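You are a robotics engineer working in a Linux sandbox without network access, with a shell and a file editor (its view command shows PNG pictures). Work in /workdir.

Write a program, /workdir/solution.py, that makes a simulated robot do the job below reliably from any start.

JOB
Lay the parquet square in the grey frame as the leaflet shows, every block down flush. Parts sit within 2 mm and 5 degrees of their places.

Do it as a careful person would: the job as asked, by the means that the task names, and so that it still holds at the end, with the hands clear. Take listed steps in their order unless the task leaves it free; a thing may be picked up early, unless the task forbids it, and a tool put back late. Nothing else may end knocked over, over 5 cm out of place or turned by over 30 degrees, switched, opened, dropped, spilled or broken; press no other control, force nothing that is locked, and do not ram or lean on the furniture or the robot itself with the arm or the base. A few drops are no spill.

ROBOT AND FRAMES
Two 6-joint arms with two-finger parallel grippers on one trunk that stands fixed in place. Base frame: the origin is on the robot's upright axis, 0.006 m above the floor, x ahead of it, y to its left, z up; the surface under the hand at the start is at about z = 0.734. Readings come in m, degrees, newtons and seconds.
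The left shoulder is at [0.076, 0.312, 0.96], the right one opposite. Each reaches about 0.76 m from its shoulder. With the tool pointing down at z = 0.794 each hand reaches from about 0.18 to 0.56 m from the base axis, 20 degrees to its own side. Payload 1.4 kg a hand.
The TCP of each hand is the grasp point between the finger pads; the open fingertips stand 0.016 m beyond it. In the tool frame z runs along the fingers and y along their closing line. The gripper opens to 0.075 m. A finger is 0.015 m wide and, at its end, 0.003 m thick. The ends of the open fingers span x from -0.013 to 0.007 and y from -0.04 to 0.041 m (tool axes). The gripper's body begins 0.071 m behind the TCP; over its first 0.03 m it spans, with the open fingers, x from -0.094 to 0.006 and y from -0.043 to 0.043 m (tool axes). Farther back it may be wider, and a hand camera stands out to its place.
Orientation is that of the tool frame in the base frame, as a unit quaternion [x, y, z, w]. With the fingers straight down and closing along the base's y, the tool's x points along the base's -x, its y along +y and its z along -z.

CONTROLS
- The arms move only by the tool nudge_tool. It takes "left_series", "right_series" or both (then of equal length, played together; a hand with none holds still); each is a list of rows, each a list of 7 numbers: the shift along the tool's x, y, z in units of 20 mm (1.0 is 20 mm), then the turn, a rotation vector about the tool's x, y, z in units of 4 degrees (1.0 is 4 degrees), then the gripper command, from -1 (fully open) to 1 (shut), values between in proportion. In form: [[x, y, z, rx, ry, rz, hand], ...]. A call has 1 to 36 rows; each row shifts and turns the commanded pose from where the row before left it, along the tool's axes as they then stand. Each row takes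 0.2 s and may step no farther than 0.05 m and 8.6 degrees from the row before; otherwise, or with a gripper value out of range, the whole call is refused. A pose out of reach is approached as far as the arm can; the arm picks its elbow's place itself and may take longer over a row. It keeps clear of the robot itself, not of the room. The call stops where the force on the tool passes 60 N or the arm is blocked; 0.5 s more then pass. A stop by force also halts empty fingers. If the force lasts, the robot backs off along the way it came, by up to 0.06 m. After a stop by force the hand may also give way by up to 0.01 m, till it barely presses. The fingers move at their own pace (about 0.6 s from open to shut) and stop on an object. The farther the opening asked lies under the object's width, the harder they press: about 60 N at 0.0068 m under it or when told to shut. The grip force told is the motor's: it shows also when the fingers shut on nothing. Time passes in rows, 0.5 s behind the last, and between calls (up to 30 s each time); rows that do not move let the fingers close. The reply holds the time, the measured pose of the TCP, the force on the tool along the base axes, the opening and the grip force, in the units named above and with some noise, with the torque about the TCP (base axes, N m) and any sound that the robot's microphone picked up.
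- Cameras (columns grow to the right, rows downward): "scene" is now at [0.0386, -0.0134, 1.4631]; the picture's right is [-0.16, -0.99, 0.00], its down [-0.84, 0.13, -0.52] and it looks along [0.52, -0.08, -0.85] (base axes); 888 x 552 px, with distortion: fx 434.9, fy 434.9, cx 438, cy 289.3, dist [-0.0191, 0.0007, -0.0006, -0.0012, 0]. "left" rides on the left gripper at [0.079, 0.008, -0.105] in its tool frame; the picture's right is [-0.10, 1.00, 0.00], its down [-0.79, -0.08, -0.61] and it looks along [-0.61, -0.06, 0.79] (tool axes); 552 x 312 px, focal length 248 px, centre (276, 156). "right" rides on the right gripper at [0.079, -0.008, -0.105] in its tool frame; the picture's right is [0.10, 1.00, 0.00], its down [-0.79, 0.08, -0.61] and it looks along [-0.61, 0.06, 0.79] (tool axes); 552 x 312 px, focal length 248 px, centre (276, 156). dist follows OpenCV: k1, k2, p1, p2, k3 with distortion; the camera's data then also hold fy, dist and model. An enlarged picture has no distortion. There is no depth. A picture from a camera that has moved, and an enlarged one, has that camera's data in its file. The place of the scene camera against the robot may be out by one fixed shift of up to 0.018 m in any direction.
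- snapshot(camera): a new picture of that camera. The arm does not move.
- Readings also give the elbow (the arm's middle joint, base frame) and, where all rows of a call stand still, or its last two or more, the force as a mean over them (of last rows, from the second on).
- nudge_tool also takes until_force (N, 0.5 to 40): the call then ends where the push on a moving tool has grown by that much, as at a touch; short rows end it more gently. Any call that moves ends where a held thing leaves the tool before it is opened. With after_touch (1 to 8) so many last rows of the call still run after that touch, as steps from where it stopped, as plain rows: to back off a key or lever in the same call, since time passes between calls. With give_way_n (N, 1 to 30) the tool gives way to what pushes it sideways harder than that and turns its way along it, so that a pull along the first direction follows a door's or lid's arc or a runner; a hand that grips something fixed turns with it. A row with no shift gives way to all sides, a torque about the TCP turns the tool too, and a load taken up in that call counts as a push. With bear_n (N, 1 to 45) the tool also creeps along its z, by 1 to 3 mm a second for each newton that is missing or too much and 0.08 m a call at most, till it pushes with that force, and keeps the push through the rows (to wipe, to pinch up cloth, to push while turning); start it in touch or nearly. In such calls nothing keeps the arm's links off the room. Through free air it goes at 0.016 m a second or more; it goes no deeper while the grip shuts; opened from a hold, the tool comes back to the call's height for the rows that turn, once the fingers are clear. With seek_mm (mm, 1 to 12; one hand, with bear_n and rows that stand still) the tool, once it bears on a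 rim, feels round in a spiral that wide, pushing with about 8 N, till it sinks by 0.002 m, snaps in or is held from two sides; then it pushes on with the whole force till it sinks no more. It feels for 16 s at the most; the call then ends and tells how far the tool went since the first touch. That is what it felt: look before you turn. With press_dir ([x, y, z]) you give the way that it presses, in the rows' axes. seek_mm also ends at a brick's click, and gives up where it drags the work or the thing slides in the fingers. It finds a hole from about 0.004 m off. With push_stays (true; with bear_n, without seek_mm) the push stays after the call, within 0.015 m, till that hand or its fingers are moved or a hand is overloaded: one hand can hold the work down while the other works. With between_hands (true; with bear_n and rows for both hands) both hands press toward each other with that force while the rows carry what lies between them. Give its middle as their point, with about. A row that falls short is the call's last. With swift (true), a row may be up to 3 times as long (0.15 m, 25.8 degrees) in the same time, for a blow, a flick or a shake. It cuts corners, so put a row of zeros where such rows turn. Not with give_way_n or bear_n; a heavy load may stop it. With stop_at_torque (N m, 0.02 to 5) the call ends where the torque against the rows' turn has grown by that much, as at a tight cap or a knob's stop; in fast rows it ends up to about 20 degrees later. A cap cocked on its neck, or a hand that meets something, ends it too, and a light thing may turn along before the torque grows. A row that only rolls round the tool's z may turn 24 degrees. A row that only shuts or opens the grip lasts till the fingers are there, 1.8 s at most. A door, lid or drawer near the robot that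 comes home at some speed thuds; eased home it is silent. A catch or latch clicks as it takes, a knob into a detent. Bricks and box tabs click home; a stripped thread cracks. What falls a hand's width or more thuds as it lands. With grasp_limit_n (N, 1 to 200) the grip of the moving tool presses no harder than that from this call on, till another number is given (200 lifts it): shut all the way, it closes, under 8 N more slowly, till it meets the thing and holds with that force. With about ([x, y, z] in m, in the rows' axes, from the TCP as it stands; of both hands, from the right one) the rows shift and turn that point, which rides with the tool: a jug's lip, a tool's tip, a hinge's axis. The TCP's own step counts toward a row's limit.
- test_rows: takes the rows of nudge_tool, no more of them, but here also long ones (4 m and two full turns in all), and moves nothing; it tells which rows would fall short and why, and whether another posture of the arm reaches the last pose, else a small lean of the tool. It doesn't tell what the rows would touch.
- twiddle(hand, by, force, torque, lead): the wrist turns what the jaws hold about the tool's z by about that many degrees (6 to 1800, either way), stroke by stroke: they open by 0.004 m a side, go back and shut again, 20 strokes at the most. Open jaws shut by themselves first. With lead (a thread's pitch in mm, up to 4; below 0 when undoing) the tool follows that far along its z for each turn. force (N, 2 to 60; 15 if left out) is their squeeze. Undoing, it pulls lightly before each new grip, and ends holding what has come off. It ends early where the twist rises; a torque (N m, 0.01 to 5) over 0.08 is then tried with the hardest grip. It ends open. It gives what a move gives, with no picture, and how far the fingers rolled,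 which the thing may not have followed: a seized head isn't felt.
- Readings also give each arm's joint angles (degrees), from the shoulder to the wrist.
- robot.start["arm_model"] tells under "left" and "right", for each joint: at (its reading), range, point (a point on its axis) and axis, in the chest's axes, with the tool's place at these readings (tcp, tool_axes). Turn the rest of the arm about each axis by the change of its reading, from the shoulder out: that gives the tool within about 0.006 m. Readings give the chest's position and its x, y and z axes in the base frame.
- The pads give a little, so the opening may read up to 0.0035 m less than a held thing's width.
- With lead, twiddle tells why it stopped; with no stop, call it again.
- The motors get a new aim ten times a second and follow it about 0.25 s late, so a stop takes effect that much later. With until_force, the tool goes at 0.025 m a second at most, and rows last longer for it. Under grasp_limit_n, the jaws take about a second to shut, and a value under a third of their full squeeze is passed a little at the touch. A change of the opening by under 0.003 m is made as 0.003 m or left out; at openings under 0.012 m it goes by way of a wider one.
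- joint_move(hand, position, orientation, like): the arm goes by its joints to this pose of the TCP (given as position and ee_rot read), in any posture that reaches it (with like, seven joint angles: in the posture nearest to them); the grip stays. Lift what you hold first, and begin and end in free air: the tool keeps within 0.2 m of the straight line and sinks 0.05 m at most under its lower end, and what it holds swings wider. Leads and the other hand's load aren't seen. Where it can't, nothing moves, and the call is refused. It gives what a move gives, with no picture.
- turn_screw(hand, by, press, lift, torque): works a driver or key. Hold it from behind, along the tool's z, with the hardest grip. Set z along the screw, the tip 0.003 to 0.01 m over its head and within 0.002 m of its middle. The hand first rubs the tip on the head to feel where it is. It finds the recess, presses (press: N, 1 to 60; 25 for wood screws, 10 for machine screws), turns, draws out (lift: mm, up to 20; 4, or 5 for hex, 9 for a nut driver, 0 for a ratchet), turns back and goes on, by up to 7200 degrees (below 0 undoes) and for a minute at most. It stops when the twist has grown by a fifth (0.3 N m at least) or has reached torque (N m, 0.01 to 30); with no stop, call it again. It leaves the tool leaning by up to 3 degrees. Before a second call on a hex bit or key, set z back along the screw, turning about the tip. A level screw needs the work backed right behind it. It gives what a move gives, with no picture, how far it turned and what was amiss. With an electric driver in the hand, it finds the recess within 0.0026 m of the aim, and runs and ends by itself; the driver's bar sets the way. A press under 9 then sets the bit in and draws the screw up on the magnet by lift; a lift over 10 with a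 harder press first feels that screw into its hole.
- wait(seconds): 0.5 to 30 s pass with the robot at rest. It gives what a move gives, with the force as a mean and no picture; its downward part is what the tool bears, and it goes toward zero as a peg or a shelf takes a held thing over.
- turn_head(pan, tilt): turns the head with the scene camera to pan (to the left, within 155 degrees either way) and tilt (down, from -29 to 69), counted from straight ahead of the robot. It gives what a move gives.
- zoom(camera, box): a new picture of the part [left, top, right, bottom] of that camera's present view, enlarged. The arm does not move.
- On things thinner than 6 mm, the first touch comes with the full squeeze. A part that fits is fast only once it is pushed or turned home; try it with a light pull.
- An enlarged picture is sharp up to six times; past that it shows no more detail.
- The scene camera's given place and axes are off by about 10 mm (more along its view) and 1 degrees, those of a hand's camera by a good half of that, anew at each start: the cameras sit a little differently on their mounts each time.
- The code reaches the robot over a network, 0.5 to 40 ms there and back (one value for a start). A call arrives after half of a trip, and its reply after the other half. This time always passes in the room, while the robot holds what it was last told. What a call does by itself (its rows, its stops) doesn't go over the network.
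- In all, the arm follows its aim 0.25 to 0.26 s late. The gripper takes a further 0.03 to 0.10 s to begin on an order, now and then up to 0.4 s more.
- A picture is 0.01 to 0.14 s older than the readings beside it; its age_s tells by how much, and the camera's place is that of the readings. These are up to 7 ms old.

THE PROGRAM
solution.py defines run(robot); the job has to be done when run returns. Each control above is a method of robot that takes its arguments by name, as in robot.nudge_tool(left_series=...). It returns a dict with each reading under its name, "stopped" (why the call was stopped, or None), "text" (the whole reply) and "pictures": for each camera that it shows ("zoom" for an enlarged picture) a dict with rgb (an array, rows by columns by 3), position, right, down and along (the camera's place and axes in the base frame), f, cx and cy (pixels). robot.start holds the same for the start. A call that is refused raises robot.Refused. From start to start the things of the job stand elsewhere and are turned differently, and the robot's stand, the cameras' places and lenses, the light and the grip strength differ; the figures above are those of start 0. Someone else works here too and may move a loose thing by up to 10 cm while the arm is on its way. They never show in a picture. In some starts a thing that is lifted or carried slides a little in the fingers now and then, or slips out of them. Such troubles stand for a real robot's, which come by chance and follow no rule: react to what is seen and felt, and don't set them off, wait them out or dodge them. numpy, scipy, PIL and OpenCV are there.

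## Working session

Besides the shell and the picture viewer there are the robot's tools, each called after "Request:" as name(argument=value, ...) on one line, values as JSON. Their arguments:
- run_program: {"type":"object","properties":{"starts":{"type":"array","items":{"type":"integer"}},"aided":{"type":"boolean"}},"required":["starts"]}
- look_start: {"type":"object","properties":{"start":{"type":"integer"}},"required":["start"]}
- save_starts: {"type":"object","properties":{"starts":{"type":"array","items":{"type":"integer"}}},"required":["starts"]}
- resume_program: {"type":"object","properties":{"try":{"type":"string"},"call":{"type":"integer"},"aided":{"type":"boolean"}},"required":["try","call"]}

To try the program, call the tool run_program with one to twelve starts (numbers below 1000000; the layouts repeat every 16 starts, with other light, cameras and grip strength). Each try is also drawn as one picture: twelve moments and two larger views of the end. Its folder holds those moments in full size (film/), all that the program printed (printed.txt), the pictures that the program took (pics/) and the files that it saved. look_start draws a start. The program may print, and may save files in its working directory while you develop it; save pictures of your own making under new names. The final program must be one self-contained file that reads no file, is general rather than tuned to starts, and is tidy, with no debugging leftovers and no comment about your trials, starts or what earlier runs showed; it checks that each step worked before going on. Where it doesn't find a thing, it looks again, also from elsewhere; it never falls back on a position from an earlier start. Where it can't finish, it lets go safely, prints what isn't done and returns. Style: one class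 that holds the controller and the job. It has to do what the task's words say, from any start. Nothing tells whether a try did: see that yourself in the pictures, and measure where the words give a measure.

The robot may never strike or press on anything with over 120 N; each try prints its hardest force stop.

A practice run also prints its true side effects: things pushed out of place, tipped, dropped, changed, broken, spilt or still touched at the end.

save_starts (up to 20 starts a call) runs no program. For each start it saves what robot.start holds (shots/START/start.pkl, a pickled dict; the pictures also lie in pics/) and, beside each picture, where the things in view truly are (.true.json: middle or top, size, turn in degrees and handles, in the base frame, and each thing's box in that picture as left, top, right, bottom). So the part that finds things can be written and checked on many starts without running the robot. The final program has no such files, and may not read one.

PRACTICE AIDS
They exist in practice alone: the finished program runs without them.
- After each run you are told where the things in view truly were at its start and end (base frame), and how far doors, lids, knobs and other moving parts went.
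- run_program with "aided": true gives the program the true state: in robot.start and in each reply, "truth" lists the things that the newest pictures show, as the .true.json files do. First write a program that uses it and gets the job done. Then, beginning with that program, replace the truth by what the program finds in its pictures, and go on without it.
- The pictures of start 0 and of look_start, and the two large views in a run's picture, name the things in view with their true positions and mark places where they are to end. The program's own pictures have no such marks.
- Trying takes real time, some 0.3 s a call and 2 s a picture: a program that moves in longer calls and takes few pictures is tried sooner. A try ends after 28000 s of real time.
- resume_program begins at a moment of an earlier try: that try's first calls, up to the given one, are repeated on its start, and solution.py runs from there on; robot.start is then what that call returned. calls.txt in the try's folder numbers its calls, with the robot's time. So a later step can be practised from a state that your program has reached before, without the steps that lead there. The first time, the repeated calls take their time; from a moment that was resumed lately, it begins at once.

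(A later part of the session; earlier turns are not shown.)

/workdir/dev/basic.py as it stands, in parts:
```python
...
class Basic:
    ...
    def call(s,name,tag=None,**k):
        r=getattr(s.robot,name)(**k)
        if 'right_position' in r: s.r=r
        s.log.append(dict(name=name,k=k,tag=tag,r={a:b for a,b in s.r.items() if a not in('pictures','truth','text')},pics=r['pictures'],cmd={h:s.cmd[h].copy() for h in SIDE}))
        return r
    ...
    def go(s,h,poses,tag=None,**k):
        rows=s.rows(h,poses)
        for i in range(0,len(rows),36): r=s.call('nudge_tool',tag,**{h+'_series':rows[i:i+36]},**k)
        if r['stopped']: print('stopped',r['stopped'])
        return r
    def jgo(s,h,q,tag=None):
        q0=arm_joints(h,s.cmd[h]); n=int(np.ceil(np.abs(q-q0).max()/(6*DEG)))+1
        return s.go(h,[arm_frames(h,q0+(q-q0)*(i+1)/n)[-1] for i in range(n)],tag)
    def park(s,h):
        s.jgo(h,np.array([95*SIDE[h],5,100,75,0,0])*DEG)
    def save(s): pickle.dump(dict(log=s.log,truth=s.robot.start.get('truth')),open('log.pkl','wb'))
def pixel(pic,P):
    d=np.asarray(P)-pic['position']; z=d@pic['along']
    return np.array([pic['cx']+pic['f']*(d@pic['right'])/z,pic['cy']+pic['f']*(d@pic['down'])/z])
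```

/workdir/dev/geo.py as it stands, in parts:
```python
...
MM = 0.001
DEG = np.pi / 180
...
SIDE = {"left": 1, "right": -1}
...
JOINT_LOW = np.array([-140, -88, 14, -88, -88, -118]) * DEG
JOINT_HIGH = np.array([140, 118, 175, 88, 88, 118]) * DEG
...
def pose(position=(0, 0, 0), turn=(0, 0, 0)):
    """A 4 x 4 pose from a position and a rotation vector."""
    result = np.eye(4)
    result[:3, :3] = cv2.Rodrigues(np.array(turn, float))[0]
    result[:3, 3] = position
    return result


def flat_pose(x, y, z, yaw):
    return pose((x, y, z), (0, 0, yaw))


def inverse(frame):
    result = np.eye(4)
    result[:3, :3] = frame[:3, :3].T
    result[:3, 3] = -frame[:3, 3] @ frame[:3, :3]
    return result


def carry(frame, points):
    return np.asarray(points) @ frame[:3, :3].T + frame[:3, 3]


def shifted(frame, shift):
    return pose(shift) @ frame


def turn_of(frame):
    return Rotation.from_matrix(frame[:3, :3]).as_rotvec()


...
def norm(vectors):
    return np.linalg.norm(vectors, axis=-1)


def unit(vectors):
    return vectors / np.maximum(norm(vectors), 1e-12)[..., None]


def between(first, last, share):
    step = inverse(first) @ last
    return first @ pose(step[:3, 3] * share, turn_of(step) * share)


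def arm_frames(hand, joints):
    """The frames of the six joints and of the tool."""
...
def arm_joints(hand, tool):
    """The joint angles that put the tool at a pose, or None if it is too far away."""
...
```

View /workdir/tmp/z.png

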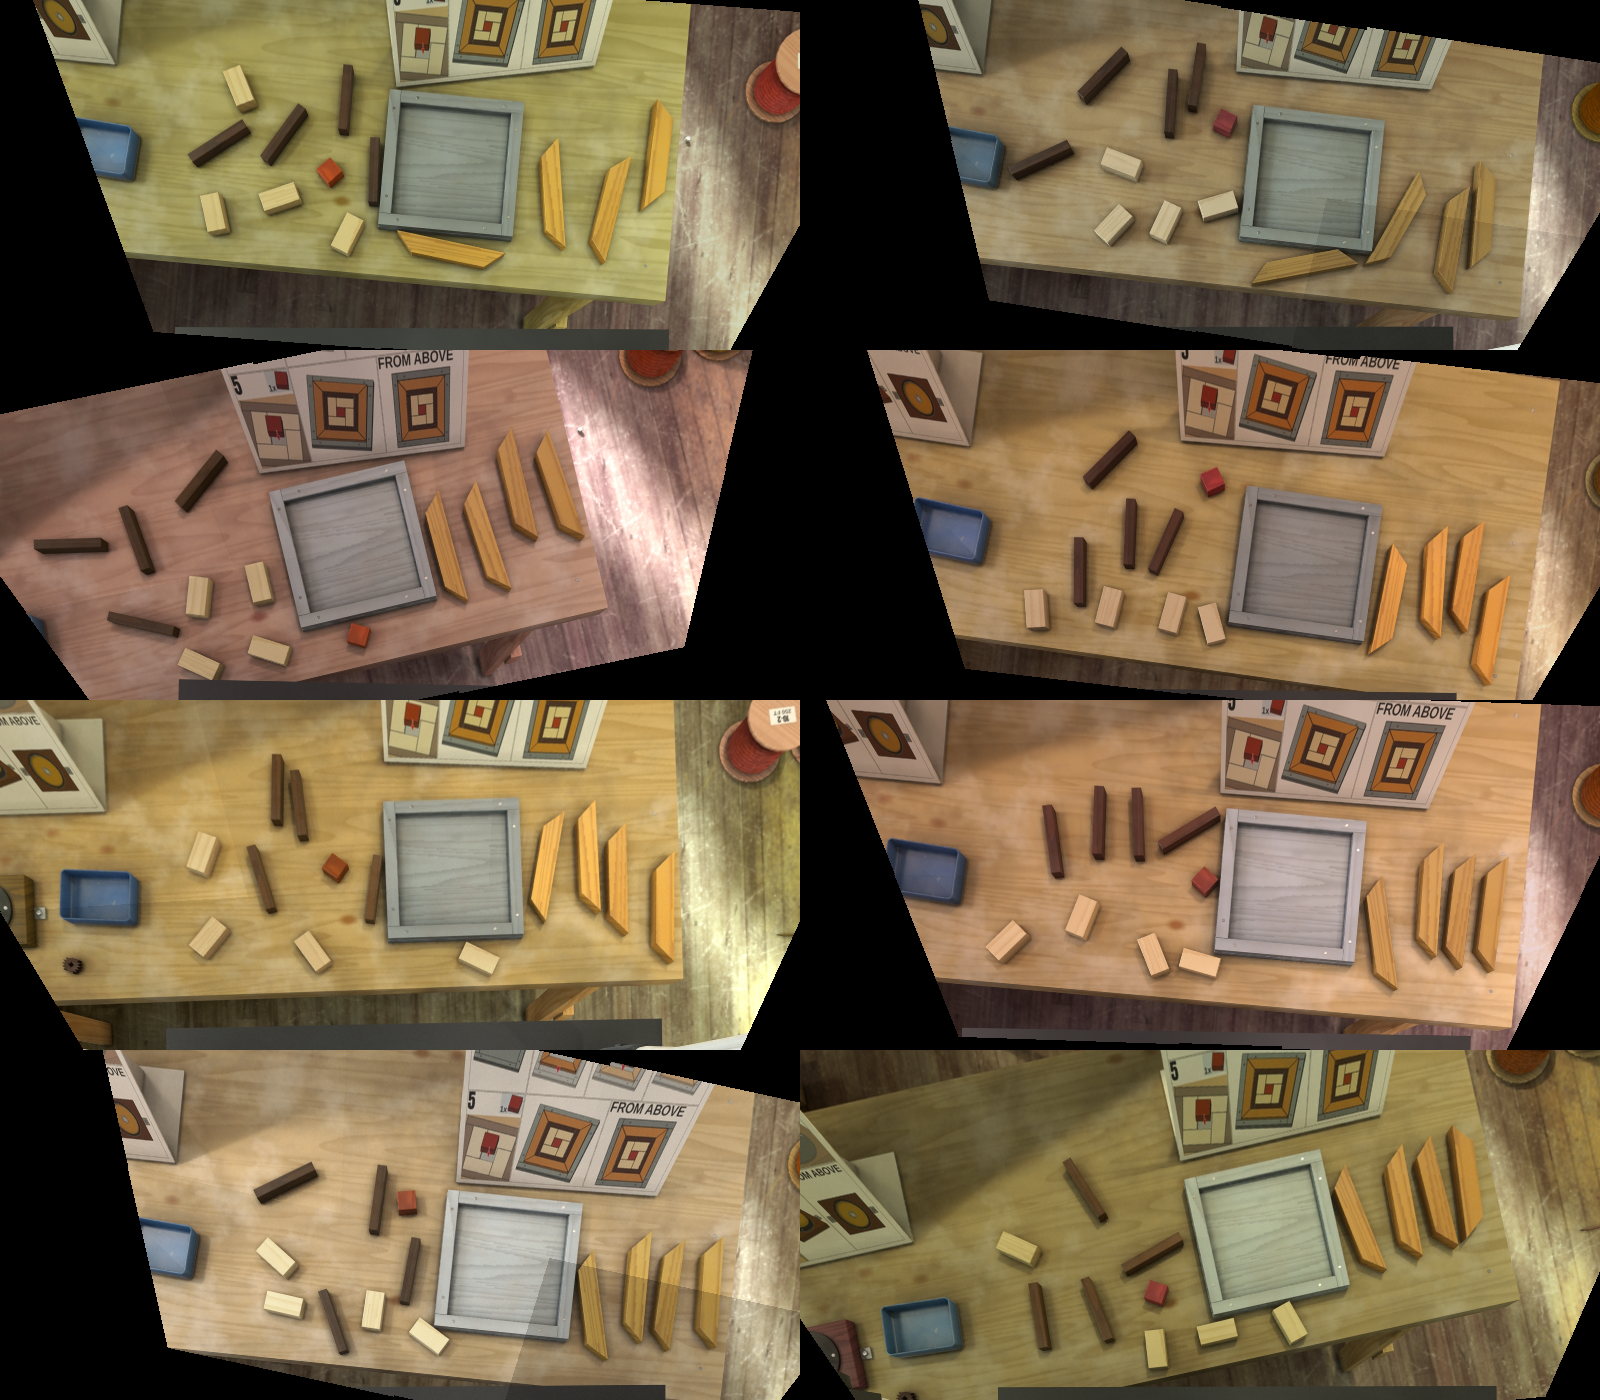

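```bash
cd /workdir; cat > solution.py <<'E'
import sys; sys.path.insert(0,'/workdir/dev')
from basic import *
def tool(p,head,tilt): return pose(p,(0,0,head*DEG))@pose(turn=(0,np.pi-tilt*DEG,0))
def run(robot):
    b=Basic(robot)
    h,c=('right',np.array([0.42,-0.16,0.765])) if robot.start['head pan, tilt'][0]<0 else ('left',np.array([0.46,0.144,0.765]))
    for k in SIDE: b.park(k)
    pic=b.call('snapshot',camera='scene')['pictures']['scene']
    def zoom(P,z,tag):
        u,v=pixel(pic,P); w=444/z; hh=276/z
        b.call('zoom',tag,camera='scene',box=[int(u-w),int(v-hh),int(u+w),int(v+hh)])
    zoom(c,2.8,'frame')
    for dx in (-.085,.085):
        for dy in (-.06,.06): zoom(c+[dx,dy,0],6,'frame')
    for t in robot.start['truth'][:13]:
        try: zoom(np.array(t['centre']),3.5 if 'oak' in t['name'] else 6,'piece')
        except robot.Refused as e: print(e)
    s=SIDE[h]
    P=np.array([0.36,0.05*s,0.88])
    b.jgo(h,arm_joints(h,tool(P,0,0)))
    for g in (-1,-0.5,0,0.5,1):
        b.grip[h]=g; b.go(h,[b.cmd[h]]*2)
        b.call('snapshot','finger',camera=h)
        b.call('zoom','finger',camera=h,box=[184,80,368,184])
    b.grip[h]=0
    for hd,ti in ((0,0),(-60*s,0),(-110*s,0),(-130*s,30),(50*s,0),(-90*s,60),(-30*s,80),(0,60)):
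        q=arm_joints(h,tool(P,hd,ti))
        if q is None or (q<JOINT_LOW).any() or (q>JOINT_HIGH).any(): print('skip',hd,ti); continue
        b.jgo(h,q); zoom(P+[0,0,.03],6,'side'); zoom(P+[0,0,.1],1.5,'arm'); b.call('snapshot','sidehand',camera=h)
    rng=np.random.default_rng(0); n=0
    b.jgo(h,arm_joints(h,tool(c+[-.05,0,.12],0,10)))
    b.grip[h]=-1
    while n<30:
        T=tool(c+rng.uniform([-.12,-.12,.06],[.06,.12,.12]),rng.uniform(-125,125),rng.uniform(-10,45))
        q=arm_joints(h,T)
        if q is None or (q<JOINT_LOW+.1).any() or (q>JOINT_HIGH-.1).any() or q[2]<35*DEG or carry(T,[.1,0,-.1])[0]>c[0]+.13: continue
        q0=arm_joints(h,b.cmd[h])
        if min(arm_frames(h,q0+(q-q0)*a)[-1][2,3] for a in np.linspace(0,1,9))<c[2]+.05: continue
        n+=1; b.jgo(h,q); b.call('snapshot','pose',camera=h)
        if n in (5,15):
            for d in ([0,0,10],[0,0,-10],[10,0,0],[-10,0,0],[-10,0,0],[10,0,0],[0,10,0],[0,-10,0],[0,-10,0],[0,10,0]):
                b.go(h,[shifted(b.cmd[h],np.array(d)*MM*a) for a in (.5,1)]); b.call('snapshot','small',camera=h)
    # dither test
    T0=tool(c+[0,0,.09],-20*s,20); b.jgo(h,arm_joints(h,T0))
    for amp in (0,0.6,1.2):
        for i in range(8):
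            T=shifted(T0,rng.uniform(-.012,.012,3)); q=arm_joints(h,T)
            ps=[between(b.cmd[h],T,.5),T]+[arm_frames(h,q+amp*DEG*a*np.array([.6,1,-1,1,1,1]))[-1] for a in (1,-.87,.75,-.62,.5,-.37,.25,-.12) if amp]+[T]
            b.go(h,ps,tag=f'dither{amp}')
    b.save()
E
```

```text
(no output)
```

Request:
run_program(starts=[2,3], aided=true)

```text
start 2: the program ran to its end; ended at 235 s after 195 calls; force stops 0; side effects: none; picture: runs/006_start2/film.png
truly, at the start (base frame, m): oak border middle [0.457, -0.027, 0.755], turned 16.0 degrees; oak border middle [0.479, -0.108, 0.755], turned 19.0 degrees; oak border middle [0.587, -0.168, 0.755], turned 15.0 degrees; oak border middle [0.586, -0.251, 0.755], turned 20.0 degrees; walnut strip middle [0.583, 0.464, 0.755], turned -38.0 degrees; walnut strip middle [0.448, 0.722, 0.755], turned 93.0 degrees; walnut strip middle [0.461, 0.591, 0.755], turned 21.0 degrees; walnut strip middle [0.292, 0.574, 0.755], turned -102.0 degrees; maple block middle [0.245, 0.319, 0.755], turned -106.0 degrees; maple block middle [0.379, 0.343, 0.755], turned 14.0 degrees; maple block middle [0.349, 0.464, 0.755], turned -5.0 degrees; maple block middle [0.213, 0.457, 0.755], turned -114.0 degrees; cherry square middle [0.279, 0.141, 0.755], turned 165.0 degrees
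truly, at the end (base frame, m): oak border middle [0.457, -0.027, 0.755], turned 16.0 degrees; oak border middle [0.479, -0.108, 0.755], turned 19.0 degrees; oak border middle [0.587, -0.168, 0.755], turned 15.0 degrees; oak border middle [0.586, -0.251, 0.755], turned 20.0 degrees; walnut strip middle [0.583, 0.464, 0.755], turned -38.0 degrees; walnut strip middle [0.448, 0.722, 0.755], turned 93.0 degrees; walnut strip middle [0.292, 0.574, 0.755], turned -102.0 degrees; maple block middle [0.245, 0.319, 0.755], turned -106.0 degrees; maple block middle [0.379, 0.343, 0.755], turned 14.0 degrees; maple block middle [0.349, 0.464, 0.755], turned -5.0 degrees; maple block middle [0.213, 0.457, 0.755], turned -114.0 degrees; cherry square middle [0.279, 0.141, 0.755], turned 165.0 degrees; leaflet middle [0.734, 0.157, 0.879], turned -81.0 degrees

start 3: the program ran to its end; ended at 208 s after 195 calls; force stops 0; side effects: none; picture: runs/006_start3/film.png
truly, at the start (base frame, m): oak border middle [0.367, -0.355, 0.758], turned 169.0 degrees; oak border middle [0.407, -0.446, 0.758], turned -3.0 degrees; oak border middle [0.421, -0.512, 0.758], turned -8.0 degrees; oak border middle [0.312, -0.564, 0.758], turned -9.0 degrees; walnut strip middle [0.48, 0.103, 0.758], turned 156.0 degrees; walnut strip middle [0.644, 0.218, 0.758], turned 136.0 degrees; walnut strip middle [0.495, 0.176, 0.758], turned -2.0 degrees; walnut strip middle [0.416, 0.277, 0.758], turned 0.0 degrees; maple block middle [0.314, 0.008, 0.758], turned -164.0 degrees; maple block middle [0.334, 0.088, 0.758], turned -15.0 degrees; maple block middle [0.338, 0.364, 0.758], turned 4.0 degrees; maple block middle [0.344, 0.217, 0.758], turned -14.0 degrees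; cherry square middle [0.604, 0.01, 0.758], turned 115.0 degrees; blue tray middle [0.491, 0.539, 0.761], turned -101.0 degrees; stripped gear middle [0.371, 0.624, 0.752], turned -67.0 degrees
truly, at the end (base frame, m): oak border middle [0.367, -0.355, 0.758], turned 169.0 degrees; oak border middle [0.407, -0.446, 0.758], turned -3.0 degrees; oak border middle [0.421, -0.512, 0.758], turned -8.0 degrees; oak border middle [0.312, -0.564, 0.758], turned -9.0 degrees; walnut strip middle [0.48, 0.103, 0.758], turned 156.0 degrees; walnut strip middle [0.644, 0.218, 0.758], turned 136.0 degrees; walnut strip middle [0.495, 0.176, 0.758], turned -2.0 degrees; walnut strip middle [0.416, 0.277, 0.758], turned 0.0 degrees; maple block middle [0.314, 0.008, 0.758], turned -164.0 degrees; maple block middle [0.334, 0.088, 0.758], turned -15.0 degrees; maple block middle [0.338, 0.364, 0.758], turned 4.0 degrees; maple block middle [0.344, 0.217, 0.758], turned -14.0 degrees; cherry square middle [0.604, 0.01, 0.758], turned 115.0 degrees; leaflet middle [0.775, -0.139, 0.881], turned -93.0 degrees; stripped gear middle [0.371, 0.624, 0.752], turned -67.0 degrees
```

```bash
cd /workdir; cat > tmp/a.py <<'E'
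import sys,pickle; sys.path.insert(0,'dev')
from geo import *
np.set_printoptions(precision=2,suppress=True,linewidth=150)
for s,h in ((2,'left'),(3,'right')):
    L=pickle.load(open(f'runs/006_start{s}/log.pkl','rb'))['log']
    for t in ('dither0','dither0.6','dither1.2'):
        E=[]
        for e in L:
            if e['tag']==t:
                T=pose(e['r'][h+'_position']); T[:3,:3]=Rotation.from_quat(e['r'][h+'_ee_rot']).as_matrix()
                E.append(np.r_[(T-e['cmd'][h])[:3,3]/MM,(arm_joints(h,T)-arm_joints(h,e['cmd'][h]))/DEG])
        print(t,np.mean(E,0),np.std(E,0))
ims=[cv2.resize(e['pics']['zoom']['rgb'][:,150:750],None,fx=.66,fy=.66,interpolation=cv2.INTER_AREA) for e in L if e['tag']=='side']
o=np.vstack([np.hstack(ims[:4]),np.hstack(ims[4:8])])
cv2.imwrite('tmp/z.png',(255*(o[...,::-1]/255.)**.7).astype(np.uint8))
E
python3 tmp/a.py
```

```text
dither0 [-0.15 -0.11 -1.72 -0.02 -0.03  0.51 -0.67  0.04  0.11] [1.7  2.06 4.8  0.3  0.88 0.62 0.6  0.24 0.47]
dither0.6 [-1.09  0.01 -4.59 -0.04  0.34  0.56 -0.67  0.06  0.06] [0.92 0.78 2.85 0.11 0.45 0.28 0.2  0.12 0.11]
dither1.2 [-0.67  0.66 -3.97  0.03  0.26  0.54 -0.66 -0.05 -0.02] [0.56 0.36 1.55 0.06 0.25 0.12 0.12 0.13 0.1 ]
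dither0 [-1.94 -1.88 -3.68 -0.03  0.2   0.59 -0.34  0.28 -0.03] [3.09 2.05 4.11 0.25 0.67 0.64 0.59 0.26 0.33]
dither0.6 [-2.77 -1.35 -3.01 -0.03 -0.04  0.76 -0.36  0.02  0.07] [1.02 0.24 2.41 0.09 0.5  0.31 0.2  0.12 0.09]
dither1.2 [-2.29 -0.83 -4.16  0.03  0.22  0.66 -0.47  0.05  0.08] [0.46 0.55 1.52 0.06 0.21 0.12 0.1  0.04 0.09]
```

View /workdir/tmp/z.png

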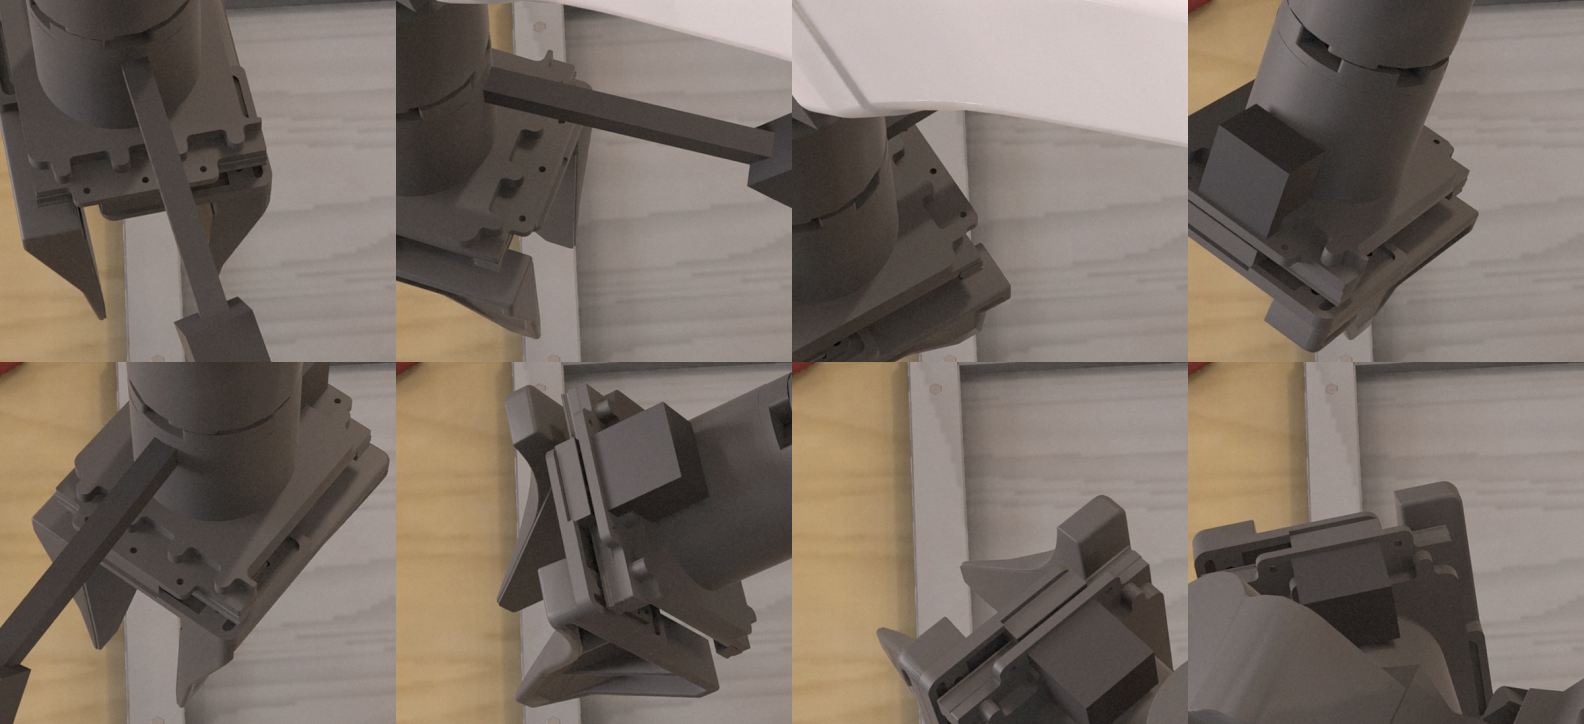

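```bash
cd /workdir
cat > dev/vis.py <<'E'
from geo import *

# The kit. A block's own frame sits in the middle of its top face, x along its length, y outward in the pattern.
PITCH = 0.038
JOINT = 0.0004
THICK = 0.019
FRAME_OUTER = 0.139
FRAME_INNER = 0.1145
RAIL = 0.010
PLATE = 0.012


def rectangle(half_x, half_y):
    return np.array([(half_x, half_y), (-half_x, half_y), (-half_x, -half_y), (half_x, -half_y)])


def mitred(half_x, half_y):
    return rectangle(half_x, half_y) + 2 * half_y * np.array([(0, 0), (0, 0), (1, 0), (-1, 0)])


def outward(outline):
    """The outward normals of the sides of an anticlockwise outline."""
    along = unit(np.roll(outline, -1, axis=0) - outline)
    return np.c_[along[:, 1], -along[:, 0]]


def prism(outline, low, high):
    """An upright convex prism with its corners, edges and bounding planes."""
    top, foot = (np.c_[outline, np.full(len(outline), z)] for z in (high, low))
    normals = outward(outline)
    walls = np.c_[normals, np.zeros(len(outline)), np.sum(normals * outline, axis=1)]
    edges = np.stack([np.r_[top, foot, top], np.r_[np.roll(top, -1, axis=0), np.roll(foot, -1, axis=0), foot]], axis=1)
    return Record(outline=outline, corners=np.r_[top, foot], edges=edges,
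                  hulls=[np.r_[walls, [(0, 0, 1, high), (0, 0, -1, -low)]]])


def frame_shape():
    """The grey frame, with its origin in the middle of its floor."""
    outer = prism(rectangle(FRAME_OUTER, FRAME_OUTER), -PLATE, RAIL)
    inner = prism(rectangle(FRAME_INNER, FRAME_INNER), 0, RAIL)
    rail = rectangle(FRAME_OUTER, (FRAME_OUTER - FRAME_INNER) / 2) + (0, (FRAME_OUTER + FRAME_INNER) / 2)
    rails = [prism(rail @ flat_pose(0, 0, 0, k * np.pi / 2)[:2, :2].T, -PLATE, RAIL) for k in range(4)]
    hulls = prism(outer.outline, -PLATE, 0).hulls + [part.hulls[0] for part in rails]
    return Record(outline=outer.outline, corners=outer.corners, edges=np.r_[outer.edges[:8], inner.edges[:8]], hulls=hulls)


FRAME = frame_shape()
SHAPES = {
    "oak": prism(mitred(3 * PITCH - 1.207 * JOINT, (PITCH - JOINT) / 2), -THICK, 0),
    "walnut": prism(rectangle(1.75 * PITCH - JOINT / 2, PITCH / 4 - JOINT / 2), -THICK, 0),
    "maple": prism(rectangle(PITCH - JOINT / 2, (PITCH - JOINT) / 2), -THICK, 0),
    "cherry": prism(rectangle((PITCH - JOINT) / 2, (PITCH - JOINT) / 2), -THICK, 0),
}


def make_view(picture):
    camera = pose(picture["position"])
    camera[:3, :3] = Rotation.from_matrix(np.c_[picture["right"], picture["down"], picture["along"]]).as_matrix()
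    image = picture["rgb"].astype(np.float32)
    hidden = np.ones(image.shape[:2], np.uint8)
    hidden[5:-5, 5:-5] = 0
    return Record(pose=camera, f=picture["f"], centre=np.array([picture["cx"], picture["cy"]]) - 0.5,
                  image=image, hidden=hidden, maps={})


def project(view, points):
    local = carry(inverse(view.pose), points)
    return local[..., :2] / np.maximum(local[..., 2:], 0.005) * view.f + view.centre


def lookup(image, pixels):
    """The image's values at the nearest pixels inside it."""
    column = np.clip(np.rint(pixels[..., 0]), 0, image.shape[1] - 1).astype(int)
    row = np.clip(np.rint(pixels[..., 1]), 0, image.shape[0] - 1).astype(int)
    return image[row, column]


def resample(image, pixels):
    flat = pixels.reshape(len(pixels), -1, 2).astype(np.float32)
    values = cv2.remap(image, flat, None, cv2.INTER_LINEAR, borderMode=cv2.BORDER_REPLICATE)
    return values.reshape(pixels.shape[:-1] + image.shape[2:])


def hide(view, points, margin):
    """Marks the part of a view that a convex body with these corners covers."""
    hull = cv2.convexHull(np.clip(project(view, points), -2e4, 2e4).astype(np.int32))
    cv2.fillConvexPoly(view.hidden, hull, 1)
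    cv2.polylines(view.hidden, [hull], True, 1, 2 * int(margin) + 1)


def in_sight(view, points, bodies):
    """Which points are in the picture and not behind one of the bodies."""
    seen = lookup(view.hidden, project(view, points)) == 0
    for body in bodies:
        back = inverse(body.pose)
        local, eye = carry(back, points), carry(back, view.pose[:3, 3])
        for hull in body.shape.hulls:
            room = hull[:, 3] - 0.05 * MM - local @ hull[:, :3].T
            rate = (eye - local) @ hull[:, :3].T + 1e-12
            enters = np.where(rate < 0, room / rate, 0).max(axis=1)
            leaves = np.where(rate > 0, room / rate, 1).min(axis=1)
            seen &= np.maximum(enters, 0) >= leaves
    return seen


def moved(bodies, motion):
    return [Record(shape=body.shape, pose=motion @ body.pose) for body in bodies]


def edge_bits(view, bodies, others, pivot):
    """Cuts the bodies' visible edges into short bits and tells how each shifts when the bodies move about the pivot."""
    edges = [carry(body.pose, body.shape.edges) for body in bodies + others]
    own = sum(len(part) for part in edges[:len(bodies)])
    edges = np.concatenate(edges)
    span = edges[:, 1] - edges[:, 0]
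    counts = np.clip(norm(span) * view.f / norm(edges.mean(axis=1) - view.pose[:3, 3]) / 14, 1, 60).astype(int)
    edge = np.repeat(np.arange(len(edges)), counts)
    share = (np.concatenate([np.arange(count) for count in counts]) + 0.7) / (counts[edge] + 0.4)
    middle, half = edges[edge, 0] + share[:, None] * span[edge], 0.45 * span[edge] / (counts[edge, None] + 0.4)
    keep = in_sight(view, middle, [])
    for end in (middle - half, middle + half):
        keep[keep] = in_sight(view, end[keep], bodies + others)
    edge, middle, half = edge[keep], middle[keep], half[keep]
    pixel, stretch = project(view, middle), (project(view, middle + half) - project(view, middle - half)) / 2
    along = unit(stretch)
    normal = along[:, ::-1] * (1, -1)
    keep = (edge < own) & (norm(stretch) > 1.5)
    apart = pixel[None] - pixel[keep, None]
    across = np.abs(np.einsum("ijk,ik->ij", apart, normal[keep]))
    beside = (np.abs(np.einsum("ijk,ik->ij", apart, along[keep])) < 10) & (np.abs(along[keep] @ along.T) > 0.95)
    blend = np.where(beside & (across < 4.5), across, 0).max(axis=1, initial=0)
    nudged = [project(view, carry(pivot @ pose(step[:3], step[3:]) @ inverse(pivot), middle[keep])) for step in np.eye(6) * 1e-5]
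    flow = (np.stack(nudged, axis=-1) - pixel[keep, :, None]) / 1e-5
    return Record(edge=edge[keep], point=middle[keep], pixel=pixel[keep], stretch=stretch[keep], normal=normal[keep],
                  flow=flow, slope=np.einsum("ij,ijk->ik", normal[keep], flow), noise=np.hypot(0.5, 0.7 * blend))


def edge_profiles(view, bits, offsets):
    """The contrast across each bit of edge, at these offsets in pixels."""
    grid = (bits.pixel[:, None, None] + offsets[None, :, None, None] * bits.normal[:, None, None]
            + np.linspace(-1, 1, 11)[None, None, :, None] * bits.stretch[:, None, None])
    strips = resample(view.image, grid).mean(axis=2)
    slope = ndimage.gaussian_filter1d(strips, 1.6, axis=1, order=1)
    slope = slope / (ndimage.gaussian_filter1d(strips, 10, axis=1) + 25)
    return 8 * np.sqrt(np.mean(slope ** 2, axis=2) + 4 * np.var(slope, axis=2))


def edge_maps(view, blur):
    """For eight directions, how near each pixel is to an edge; at half the picture's size."""
    if "sharp" not in view.maps:
        image = np.log(cv2.resize(view.image, None, fx=0.5, fy=0.5, interpolation=cv2.INTER_AREA) + 25)
        image = 2 * image - image.mean(axis=2, keepdims=True)
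        dx, dy = (cv2.Scharr(image, -1, *order) / 16 for order in ((1, 0), (0, 1)))
        xx, xy, yy = (cv2.GaussianBlur(np.mean(a * b, axis=2), (0, 0), 0.7) for a, b in ((dx, dx), (dx, dy), (dy, dy)))
        clear = cv2.resize(view.hidden, xx.shape[::-1], interpolation=cv2.INTER_NEAREST) == 0
        power = [np.maximum((xx - yy) * np.cos(a) + 2 * xy * np.sin(a) - 0.6 * (xx + yy), 0) for a in np.arange(8) * np.pi / 4]
        view.maps["sharp"] = [(2.5 * part / (xx + yy + 0.02) * clear).astype(np.float32) for part in power]
    if blur not in view.maps:
        size = 2 * int(blur / 4) + 1
        view.maps[blur] = np.array([cv2.GaussianBlur(cv2.dilate(part, np.ones((size, size), np.uint8)), (0, 0), blur / 3)
                                    for part in view.maps["sharp"]])
    return view.maps[blur]


def rough_fit(views, bit_sets, spread):
    """The motion that lays the edges best on the pictures' edges, by a narrowing random search."""
    random = np.random.default_rng(0)
    gain = max(np.sqrt(np.mean(np.sum((bits.slope * spread) ** 2, axis=1))) for bits in bit_sets)
    slopes = np.concatenate([bits.slope for bits in bit_sets]) * spread
    stiffness = slopes.T @ slopes / len(slopes)
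    guesses = random.normal(size=(2500, 6)) * 1.2
    for blur in (16, 16, 8, 8, 4, 4, 2, 2):
        if blur > max(gain / 2, 2):
            continue
        score = 0
        for view, bits in zip(views, bit_sets):
            some = slice(None, None, 1 + len(slopes) // 160)
            maps = edge_maps(view, blur)
            pixels = (bits.pixel[some, :, None] + bits.flow[some] @ (guesses * spread).T + 0.5) / 2
            direction = np.rint(np.arctan2(bits.normal[some, 1], bits.normal[some, 0]) * 8 / np.pi).astype(int) % 8
            column, row = (np.clip(pixels[:, k], 0, maps.shape[2 - k] - 1).astype(int) for k in (0, 1))
            score = score + maps[direction[:, None], row, column].mean(axis=0) * len(bits.edge) / len(slopes)
        best = guesses[np.argsort(0.003 * np.sum(guesses ** 2, axis=1) - score)[:50]]
        scatter = np.linalg.cholesky(np.linalg.inv(stiffness / (0.3 * blur) ** 2 + 4 * np.eye(6)))
        guesses = np.r_[best, np.repeat(best, 24, axis=0) + random.normal(size=(1200, 6)) @ scatter.T]
    return best[0] * spread


def fit(views, bodies, others, pivot, spread, search=True):
    """Finds the rigid motion of the bodies that lays their edges on those in the views.

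    The spread is the expected size of that motion along and about the pivot's axes. The result tells the motion,
    the share of the visible edges that the pictures bear out, and how well each of the six directions is known.
    """
    spread = np.maximum(spread, 1e-6)
    offsets = np.arange(-9, 9.1, 0.5)
    step = np.zeros(6)
    result = Record(motion=np.eye(4), support=0.0, count=0, error=spread)
    for width in ((None,) if search else ()) + (4.0, 2.5, 2.0):
        here = pivot @ pose(step[:3], step[3:])
        pairs = [(view, edge_bits(view, moved(bodies, here @ inverse(pivot)), others, here)) for view in views]
        pairs = [pair for pair in pairs if len(pair[1].edge) >= 3]
        if not pairs:
            return result
        if width is None:
            step = rough_fit(*zip(*pairs), spread)
            continue
        profiles = np.concatenate([edge_profiles(view, bits, offsets) for view, bits in pairs])
        slopes, noise, edge = (np.concatenate([getattr(bits, name) for _, bits in pairs]) for name in ("slope", "noise", "edge"))
        before, at, after = profiles[:, :-2], profiles[:, 1:-1], profiles[:, 2:]
        peak = np.argmax(at * (at >= before) * (at > after) * np.exp(-0.5 * (offsets[1:-1] / width) ** 2), axis=1)
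        before, at, after = (part[np.arange(len(peak)), peak] for part in (before, at, after))
        found = offsets[peak + 1] + 0.25 * np.clip((after - before) / np.maximum(2 * at - before - after, 1e-6), -1, 1)
        change = np.zeros(6)
        for scale in (width, width / 2, width / 3, width / 3):
            miss = found - slopes @ change
            weight = at ** 2 / (at ** 2 + 0.15 ** 2) / noise ** 2 / (1 + (miss / np.maximum(scale, noise)) ** 2) ** 2
            stiffness = (slopes.T * weight) @ slopes + np.diag(spread ** -2)
            change = np.linalg.solve(stiffness, slopes.T @ (weight * found) - step / spread ** 2)
        total = pose(step[:3], step[3:]) @ pose(change[:3], change[3:])
        step = np.r_[total[:3, 3], turn_of(total)]
    borne = (np.abs(miss) < 0.9 + noise) & (at > 0.06)
    return Record(motion=pivot @ total @ inverse(pivot), support=borne.mean(), count=borne.sum(), step=step,
                  error=np.sqrt(np.diag(np.linalg.inv(stiffness))), edge=edge, borne=borne, contrast=at,
                  pairs=pairs, found=found, weight=weight, miss=miss)
E
cat > dev/dbg.py <<'E'
from vis import *
import pickle
np.set_printoptions(precision=2,suppress=True,linewidth=170)
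def draw(view,bodies,others=[],scale=1):
    im=cv2.resize(np.clip(view.image,0,255).astype(np.uint8),None,fx=scale,fy=scale,interpolation=cv2.INTER_CUBIC if scale>1 else cv2.INTER_AREA)[...,::-1].copy()
    hid=cv2.resize(view.hidden,im.shape[1::-1],interpolation=0)>0
    im[hid]=(im[hid]*.8+np.array([60,0,0])).astype(np.uint8)
    if bodies:
        b=edge_bits(view,bodies,others,np.eye(4))
        for p,s in zip(b.pixel,b.stretch):
            a,c=[tuple(np.rint((((p+k*s*.6)+.5)*scale-.5)*16).astype(int)) for k in (-1,1)]
            cv2.line(im,a,c,(0,255,0),1,cv2.LINE_AA,4)
    return im
def sheet(ims,cols,path='/workdir/tmp/z.png'):
    h=max(i.shape[0] for i in ims); w=max(i.shape[1] for i in ims)
    o=np.zeros((h*((len(ims)+cols-1)//cols),w*cols,3),np.uint8)
    for k,i in enumerate(ims): o[k//cols*h:k//cols*h+i.shape[0],k%cols*w:k%cols*w+i.shape[1]]=i
    cv2.imwrite(path,o)
def reading(r,h):
    T=pose(r[h+'_position']); T[:3,:3]=Rotation.from_quat(r[h+'_ee_rot']).as_matrix(); return T
def six(T): return np.r_[T[:3,3]/MM,turn_of(T)/DEG]
def sp(*a): return np.array(a)*[MM,MM,MM,DEG,DEG,DEG]
E
cat > tmp/b.py <<'E'
import sys,time; sys.path.insert(0,'dev')
from dbg import *
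ims=[]; out={}
for s,h,g in ((2,'left',(0.46,0.144,0.755,13*DEG)),(3,'right',(0.42,-0.16,0.755,-8*DEG))):
    D=pickle.load(open(f'runs/006_start{s}/log.pkl','rb')); L=D['log']
    vs=[make_view(e['pics']['zoom']) for e in L if e['tag']=='frame']
    F=Record(shape=FRAME,pose=flat_pose(*g))
    t=time.time()
    r=fit(vs[:1],[F],[],F.pose,sp(10,10,15,1,1,2)); F.pose=r.motion@F.pose; print(r.support,r.count,six(F.pose),time.time()-t)
    r=fit(vs,[F],[],F.pose,sp(10,10,15,1,1,2),False); F.pose=r.motion@F.pose; print(r.support,r.count,six(F.pose))
    print([(int(k),round(np.median(r.miss[r.edge==k]),2)) for k in np.unique(r.edge)])
    if s==2: ims+=[draw(v,[F]) for v in vs[1:]]
sheet(ims,2)
E
python3 tmp/b.py | sed 's/np.float64//g'
```

```text
0.9568106312292359 288 [462.26 142.97 751.35   0.1   -0.15  13.43] 0.08526921272277832
0.8050632911392405 954 [462.26 142.97 751.21   0.12  -0.2   13.41]
[(0, (0.08)), (1, (2.95)), (2, (0.05)), (3, (-0.35)), (5, (0.03)), (8, (-0.13)), (9, (-0.06)), (10, (-0.42)), (11, (0.54)), (12, (-1.67)), (14, (-1.32)), (15, (-1.02))]
0.9967845659163987 310 [ 428.63 -162.31  742.55    0.72   -0.49   -7.79] 0.0711202621459961
0.7951096121416527 943 [ 428.96 -162.42  741.84    0.75   -0.62   -7.74]
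[(0, (0.51)), (1, (3.14)), (2, (-0.02)), (3, (-0.35)), (5, (-0.14)), (8, (-0.15)), (9, (0.08)), (10, (0.06)), (11, (0.49)), (12, (-0.59)), (14, (-1.76)), (15, (-1.23))]
```

View /workdir/tmp/z.png

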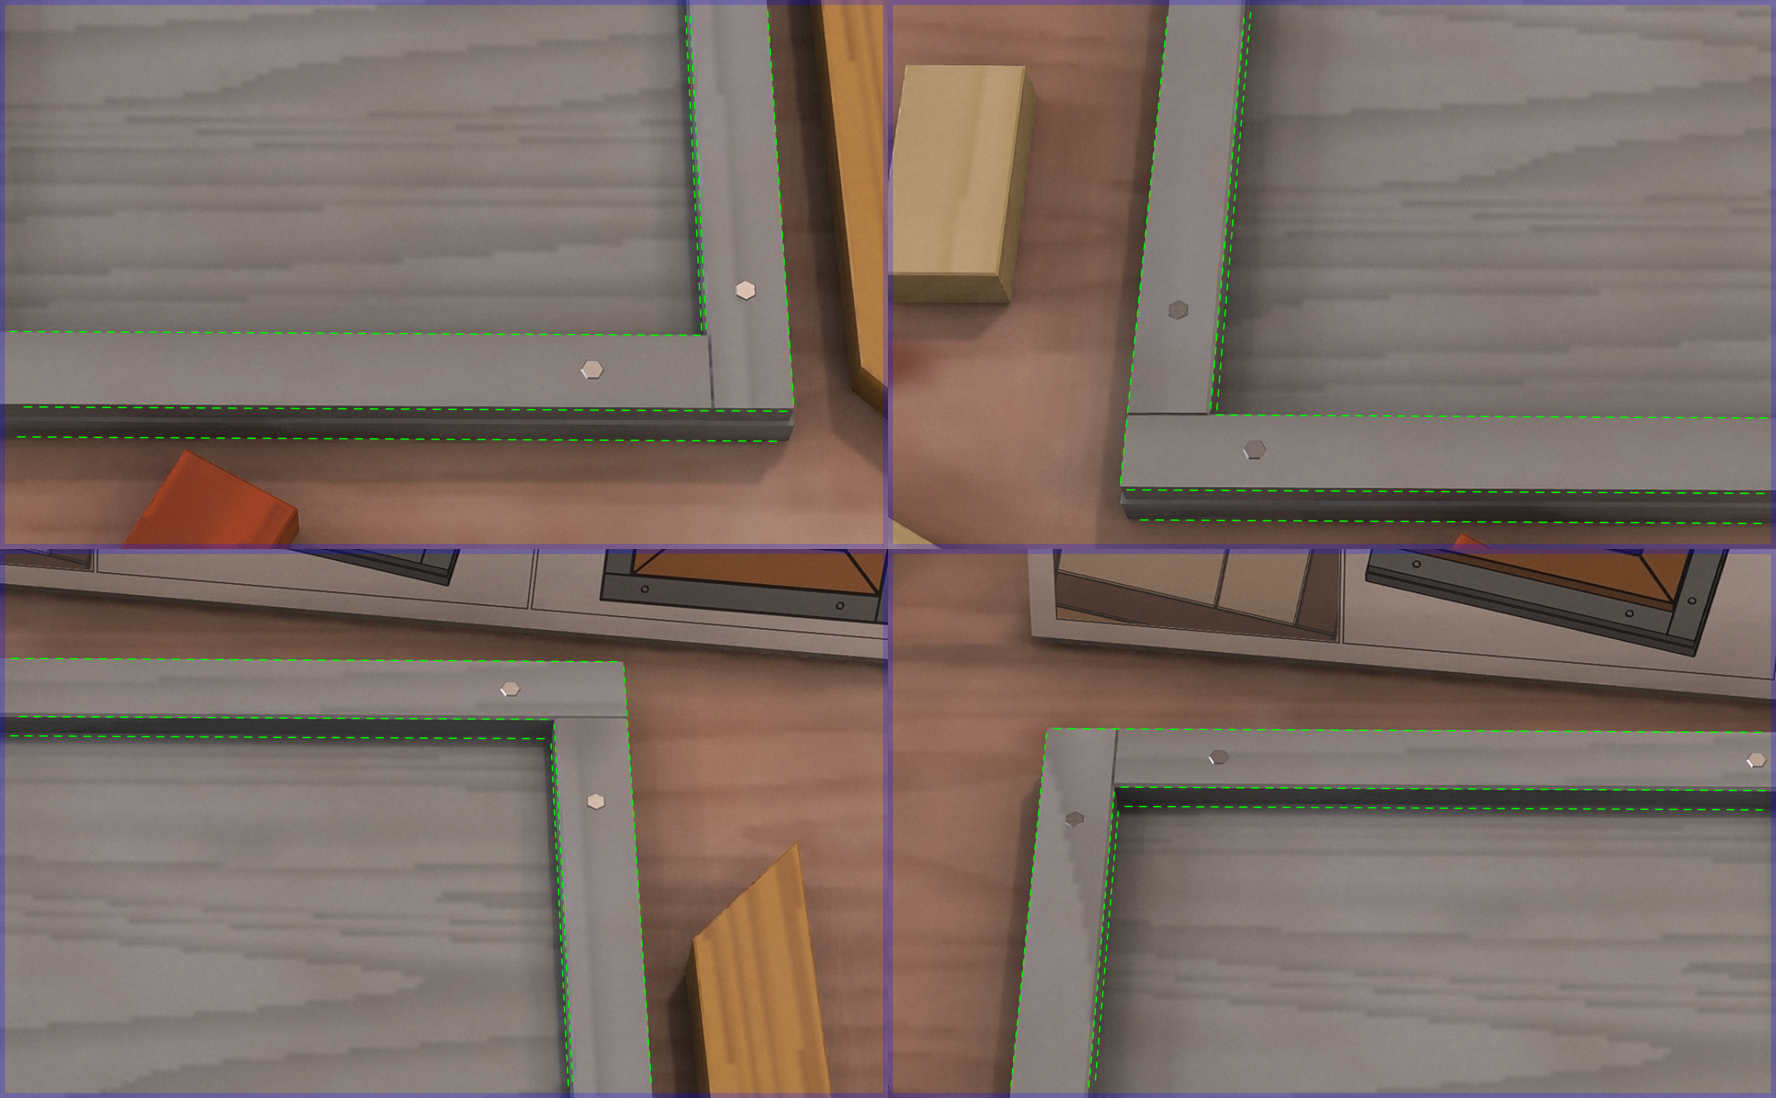

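```bash
cd /workdir; cat > tmp/c.py <<'E'
import sys,time; sys.path.insert(0,'dev')
from dbg import *
ims=[]
D=pickle.load(open(f'runs/006_start2/log.pkl','rb')); L=D['log']
vs=[make_view(e['pics']['zoom']) for e in L if e['tag']=='piece']
fr=[make_view(e['pics']['zoom']) for e in L if e['tag']=='frame']
def crop(v,u,w,r=40):
    c=v.image[int(w)-r:int(w)+r,int(u)-r:int(u)+r]; c=255*(c/c.max())**.8
    return cv2.resize(c.astype(np.uint8),(400,400),interpolation=cv2.INTER_CUBIC)[...,::-1]
for i in (7,6,8,12):
    t=D['truth'][i]; v=vs[i]; B=Record(shape=SHAPES[t['name'].split()[0]],pose=flat_pose(*t['centre'][:2],0.759,t['yaw']*DEG))
    r=fit([v],[B],[],B.pose,sp(6,6,2,.2,.2,1)); B.pose=r.motion@B.pose; print(r.support,six(B.pose))
    C=carry(B.pose,B.shape.corners[:4]); k=np.argmin(norm(C-v.pose[:3,3]))
    ims.append(crop(v,*project(v,C[k])))
ims+=[crop(fr[3],700,395),crop(fr[2],118,275),crop(fr[2],245,490),crop(fr[4],230,240)]
sheet(ims,4)
E
python3 tmp/c.py
```

```text
0.8631578947368421 [ 305.54  567.54  759.02    0.59   -0.14 -102.6 ]
0.7 [474.22 578.88 761.33   0.12  -0.09  19.44]
1.0 [ 251.16  310.7   761.73    0.57   -0.16 -107.41]
0.8484848484848485 [283.79 132.9  756.83  -0.25  -0.02 164.01]
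```

View /workdir/tmp/z.png

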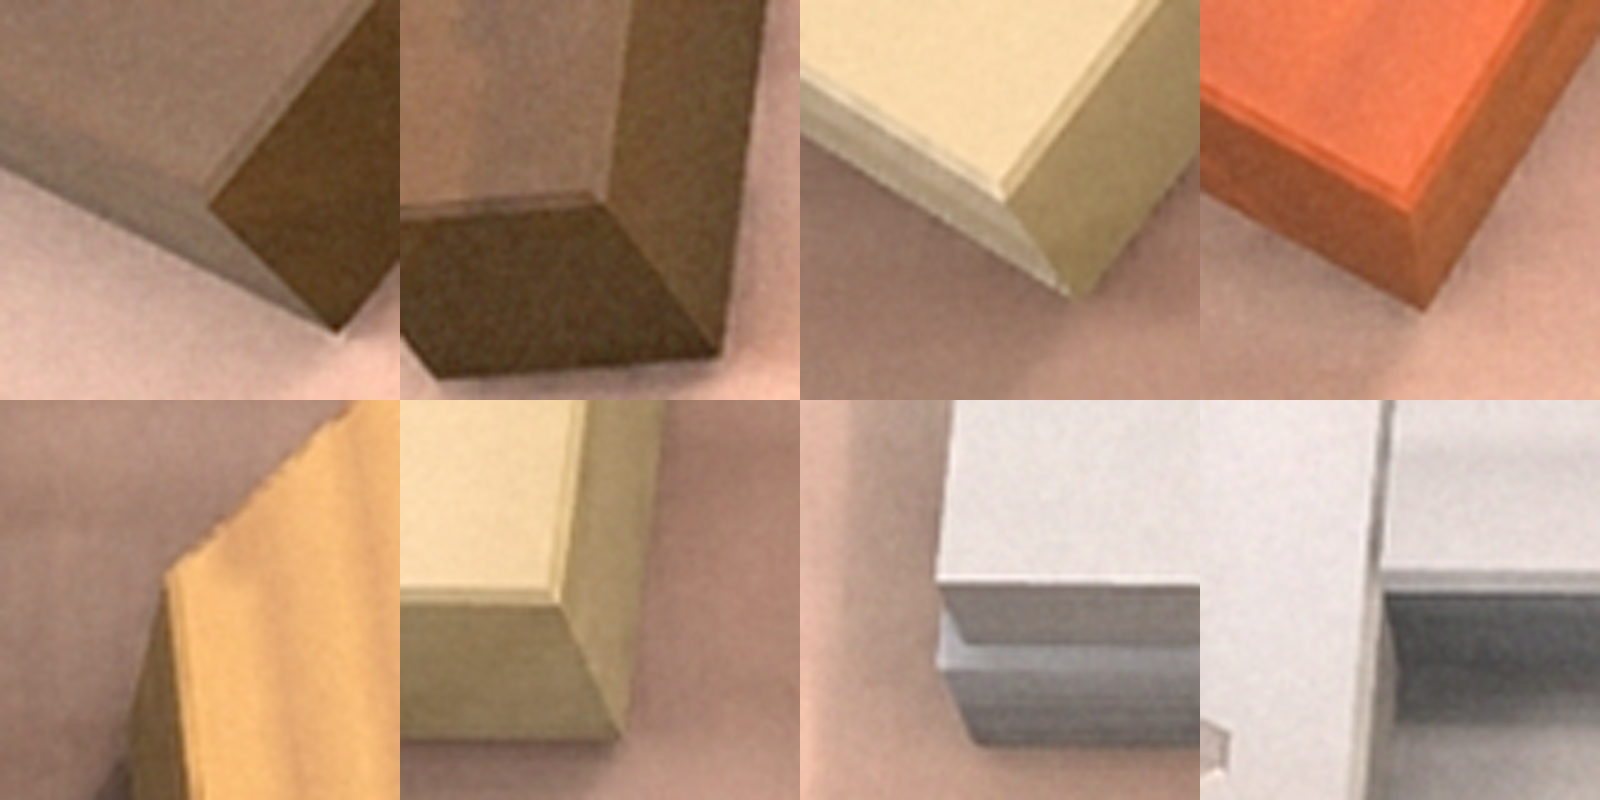

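```bash
cd /workdir; cat > tmp/d.py <<'E'
import sys,time; sys.path.insert(0,'dev')
from dbg import *
ims=[]
for s,h in ((2,'left'),(3,'right')):
    L=pickle.load(open(f'runs/006_start{s}/log.pkl','rb'))['log']
    E=[e for e in L if e['tag']=='finger']
    for i in (0,4,8,1,5,9):
        e=E[i]; v=make_view(list(e['pics'].values())[0]); T=reading(e['r'],h); g=e['r'][h+'_finger_gap']
        if i<2: print(six(inverse(T)@v.pose),g)
        v.image=255*(v.image/255)**.7
        im=draw(v,[])
        for sg in (-1,1):
            for P in ([0,0,0],[0,0,.016],[0.006,0,-.071],[-.094,0,-.071]):
                p=project(v,carry(T,np.array(P)+[0,sg*g/2,0])); cv2.circle(im,tuple(p.astype(int)),2,(0,255,0),-1)
        ims.append(im)
sheet(ims,3)
E
python3 tmp/d.py
```

```text
[  78.58    6.8  -105.96  -28.34  -31.26   91.72] 0.075
[  78.58    6.8  -105.96  -28.34  -31.26   91.72] 0.075
[  79.38   -8.02 -104.59  -30.63  -27.64   81.17] 0.075
[  79.38   -8.02 -104.59  -30.63  -27.64   81.17] 0.075
```

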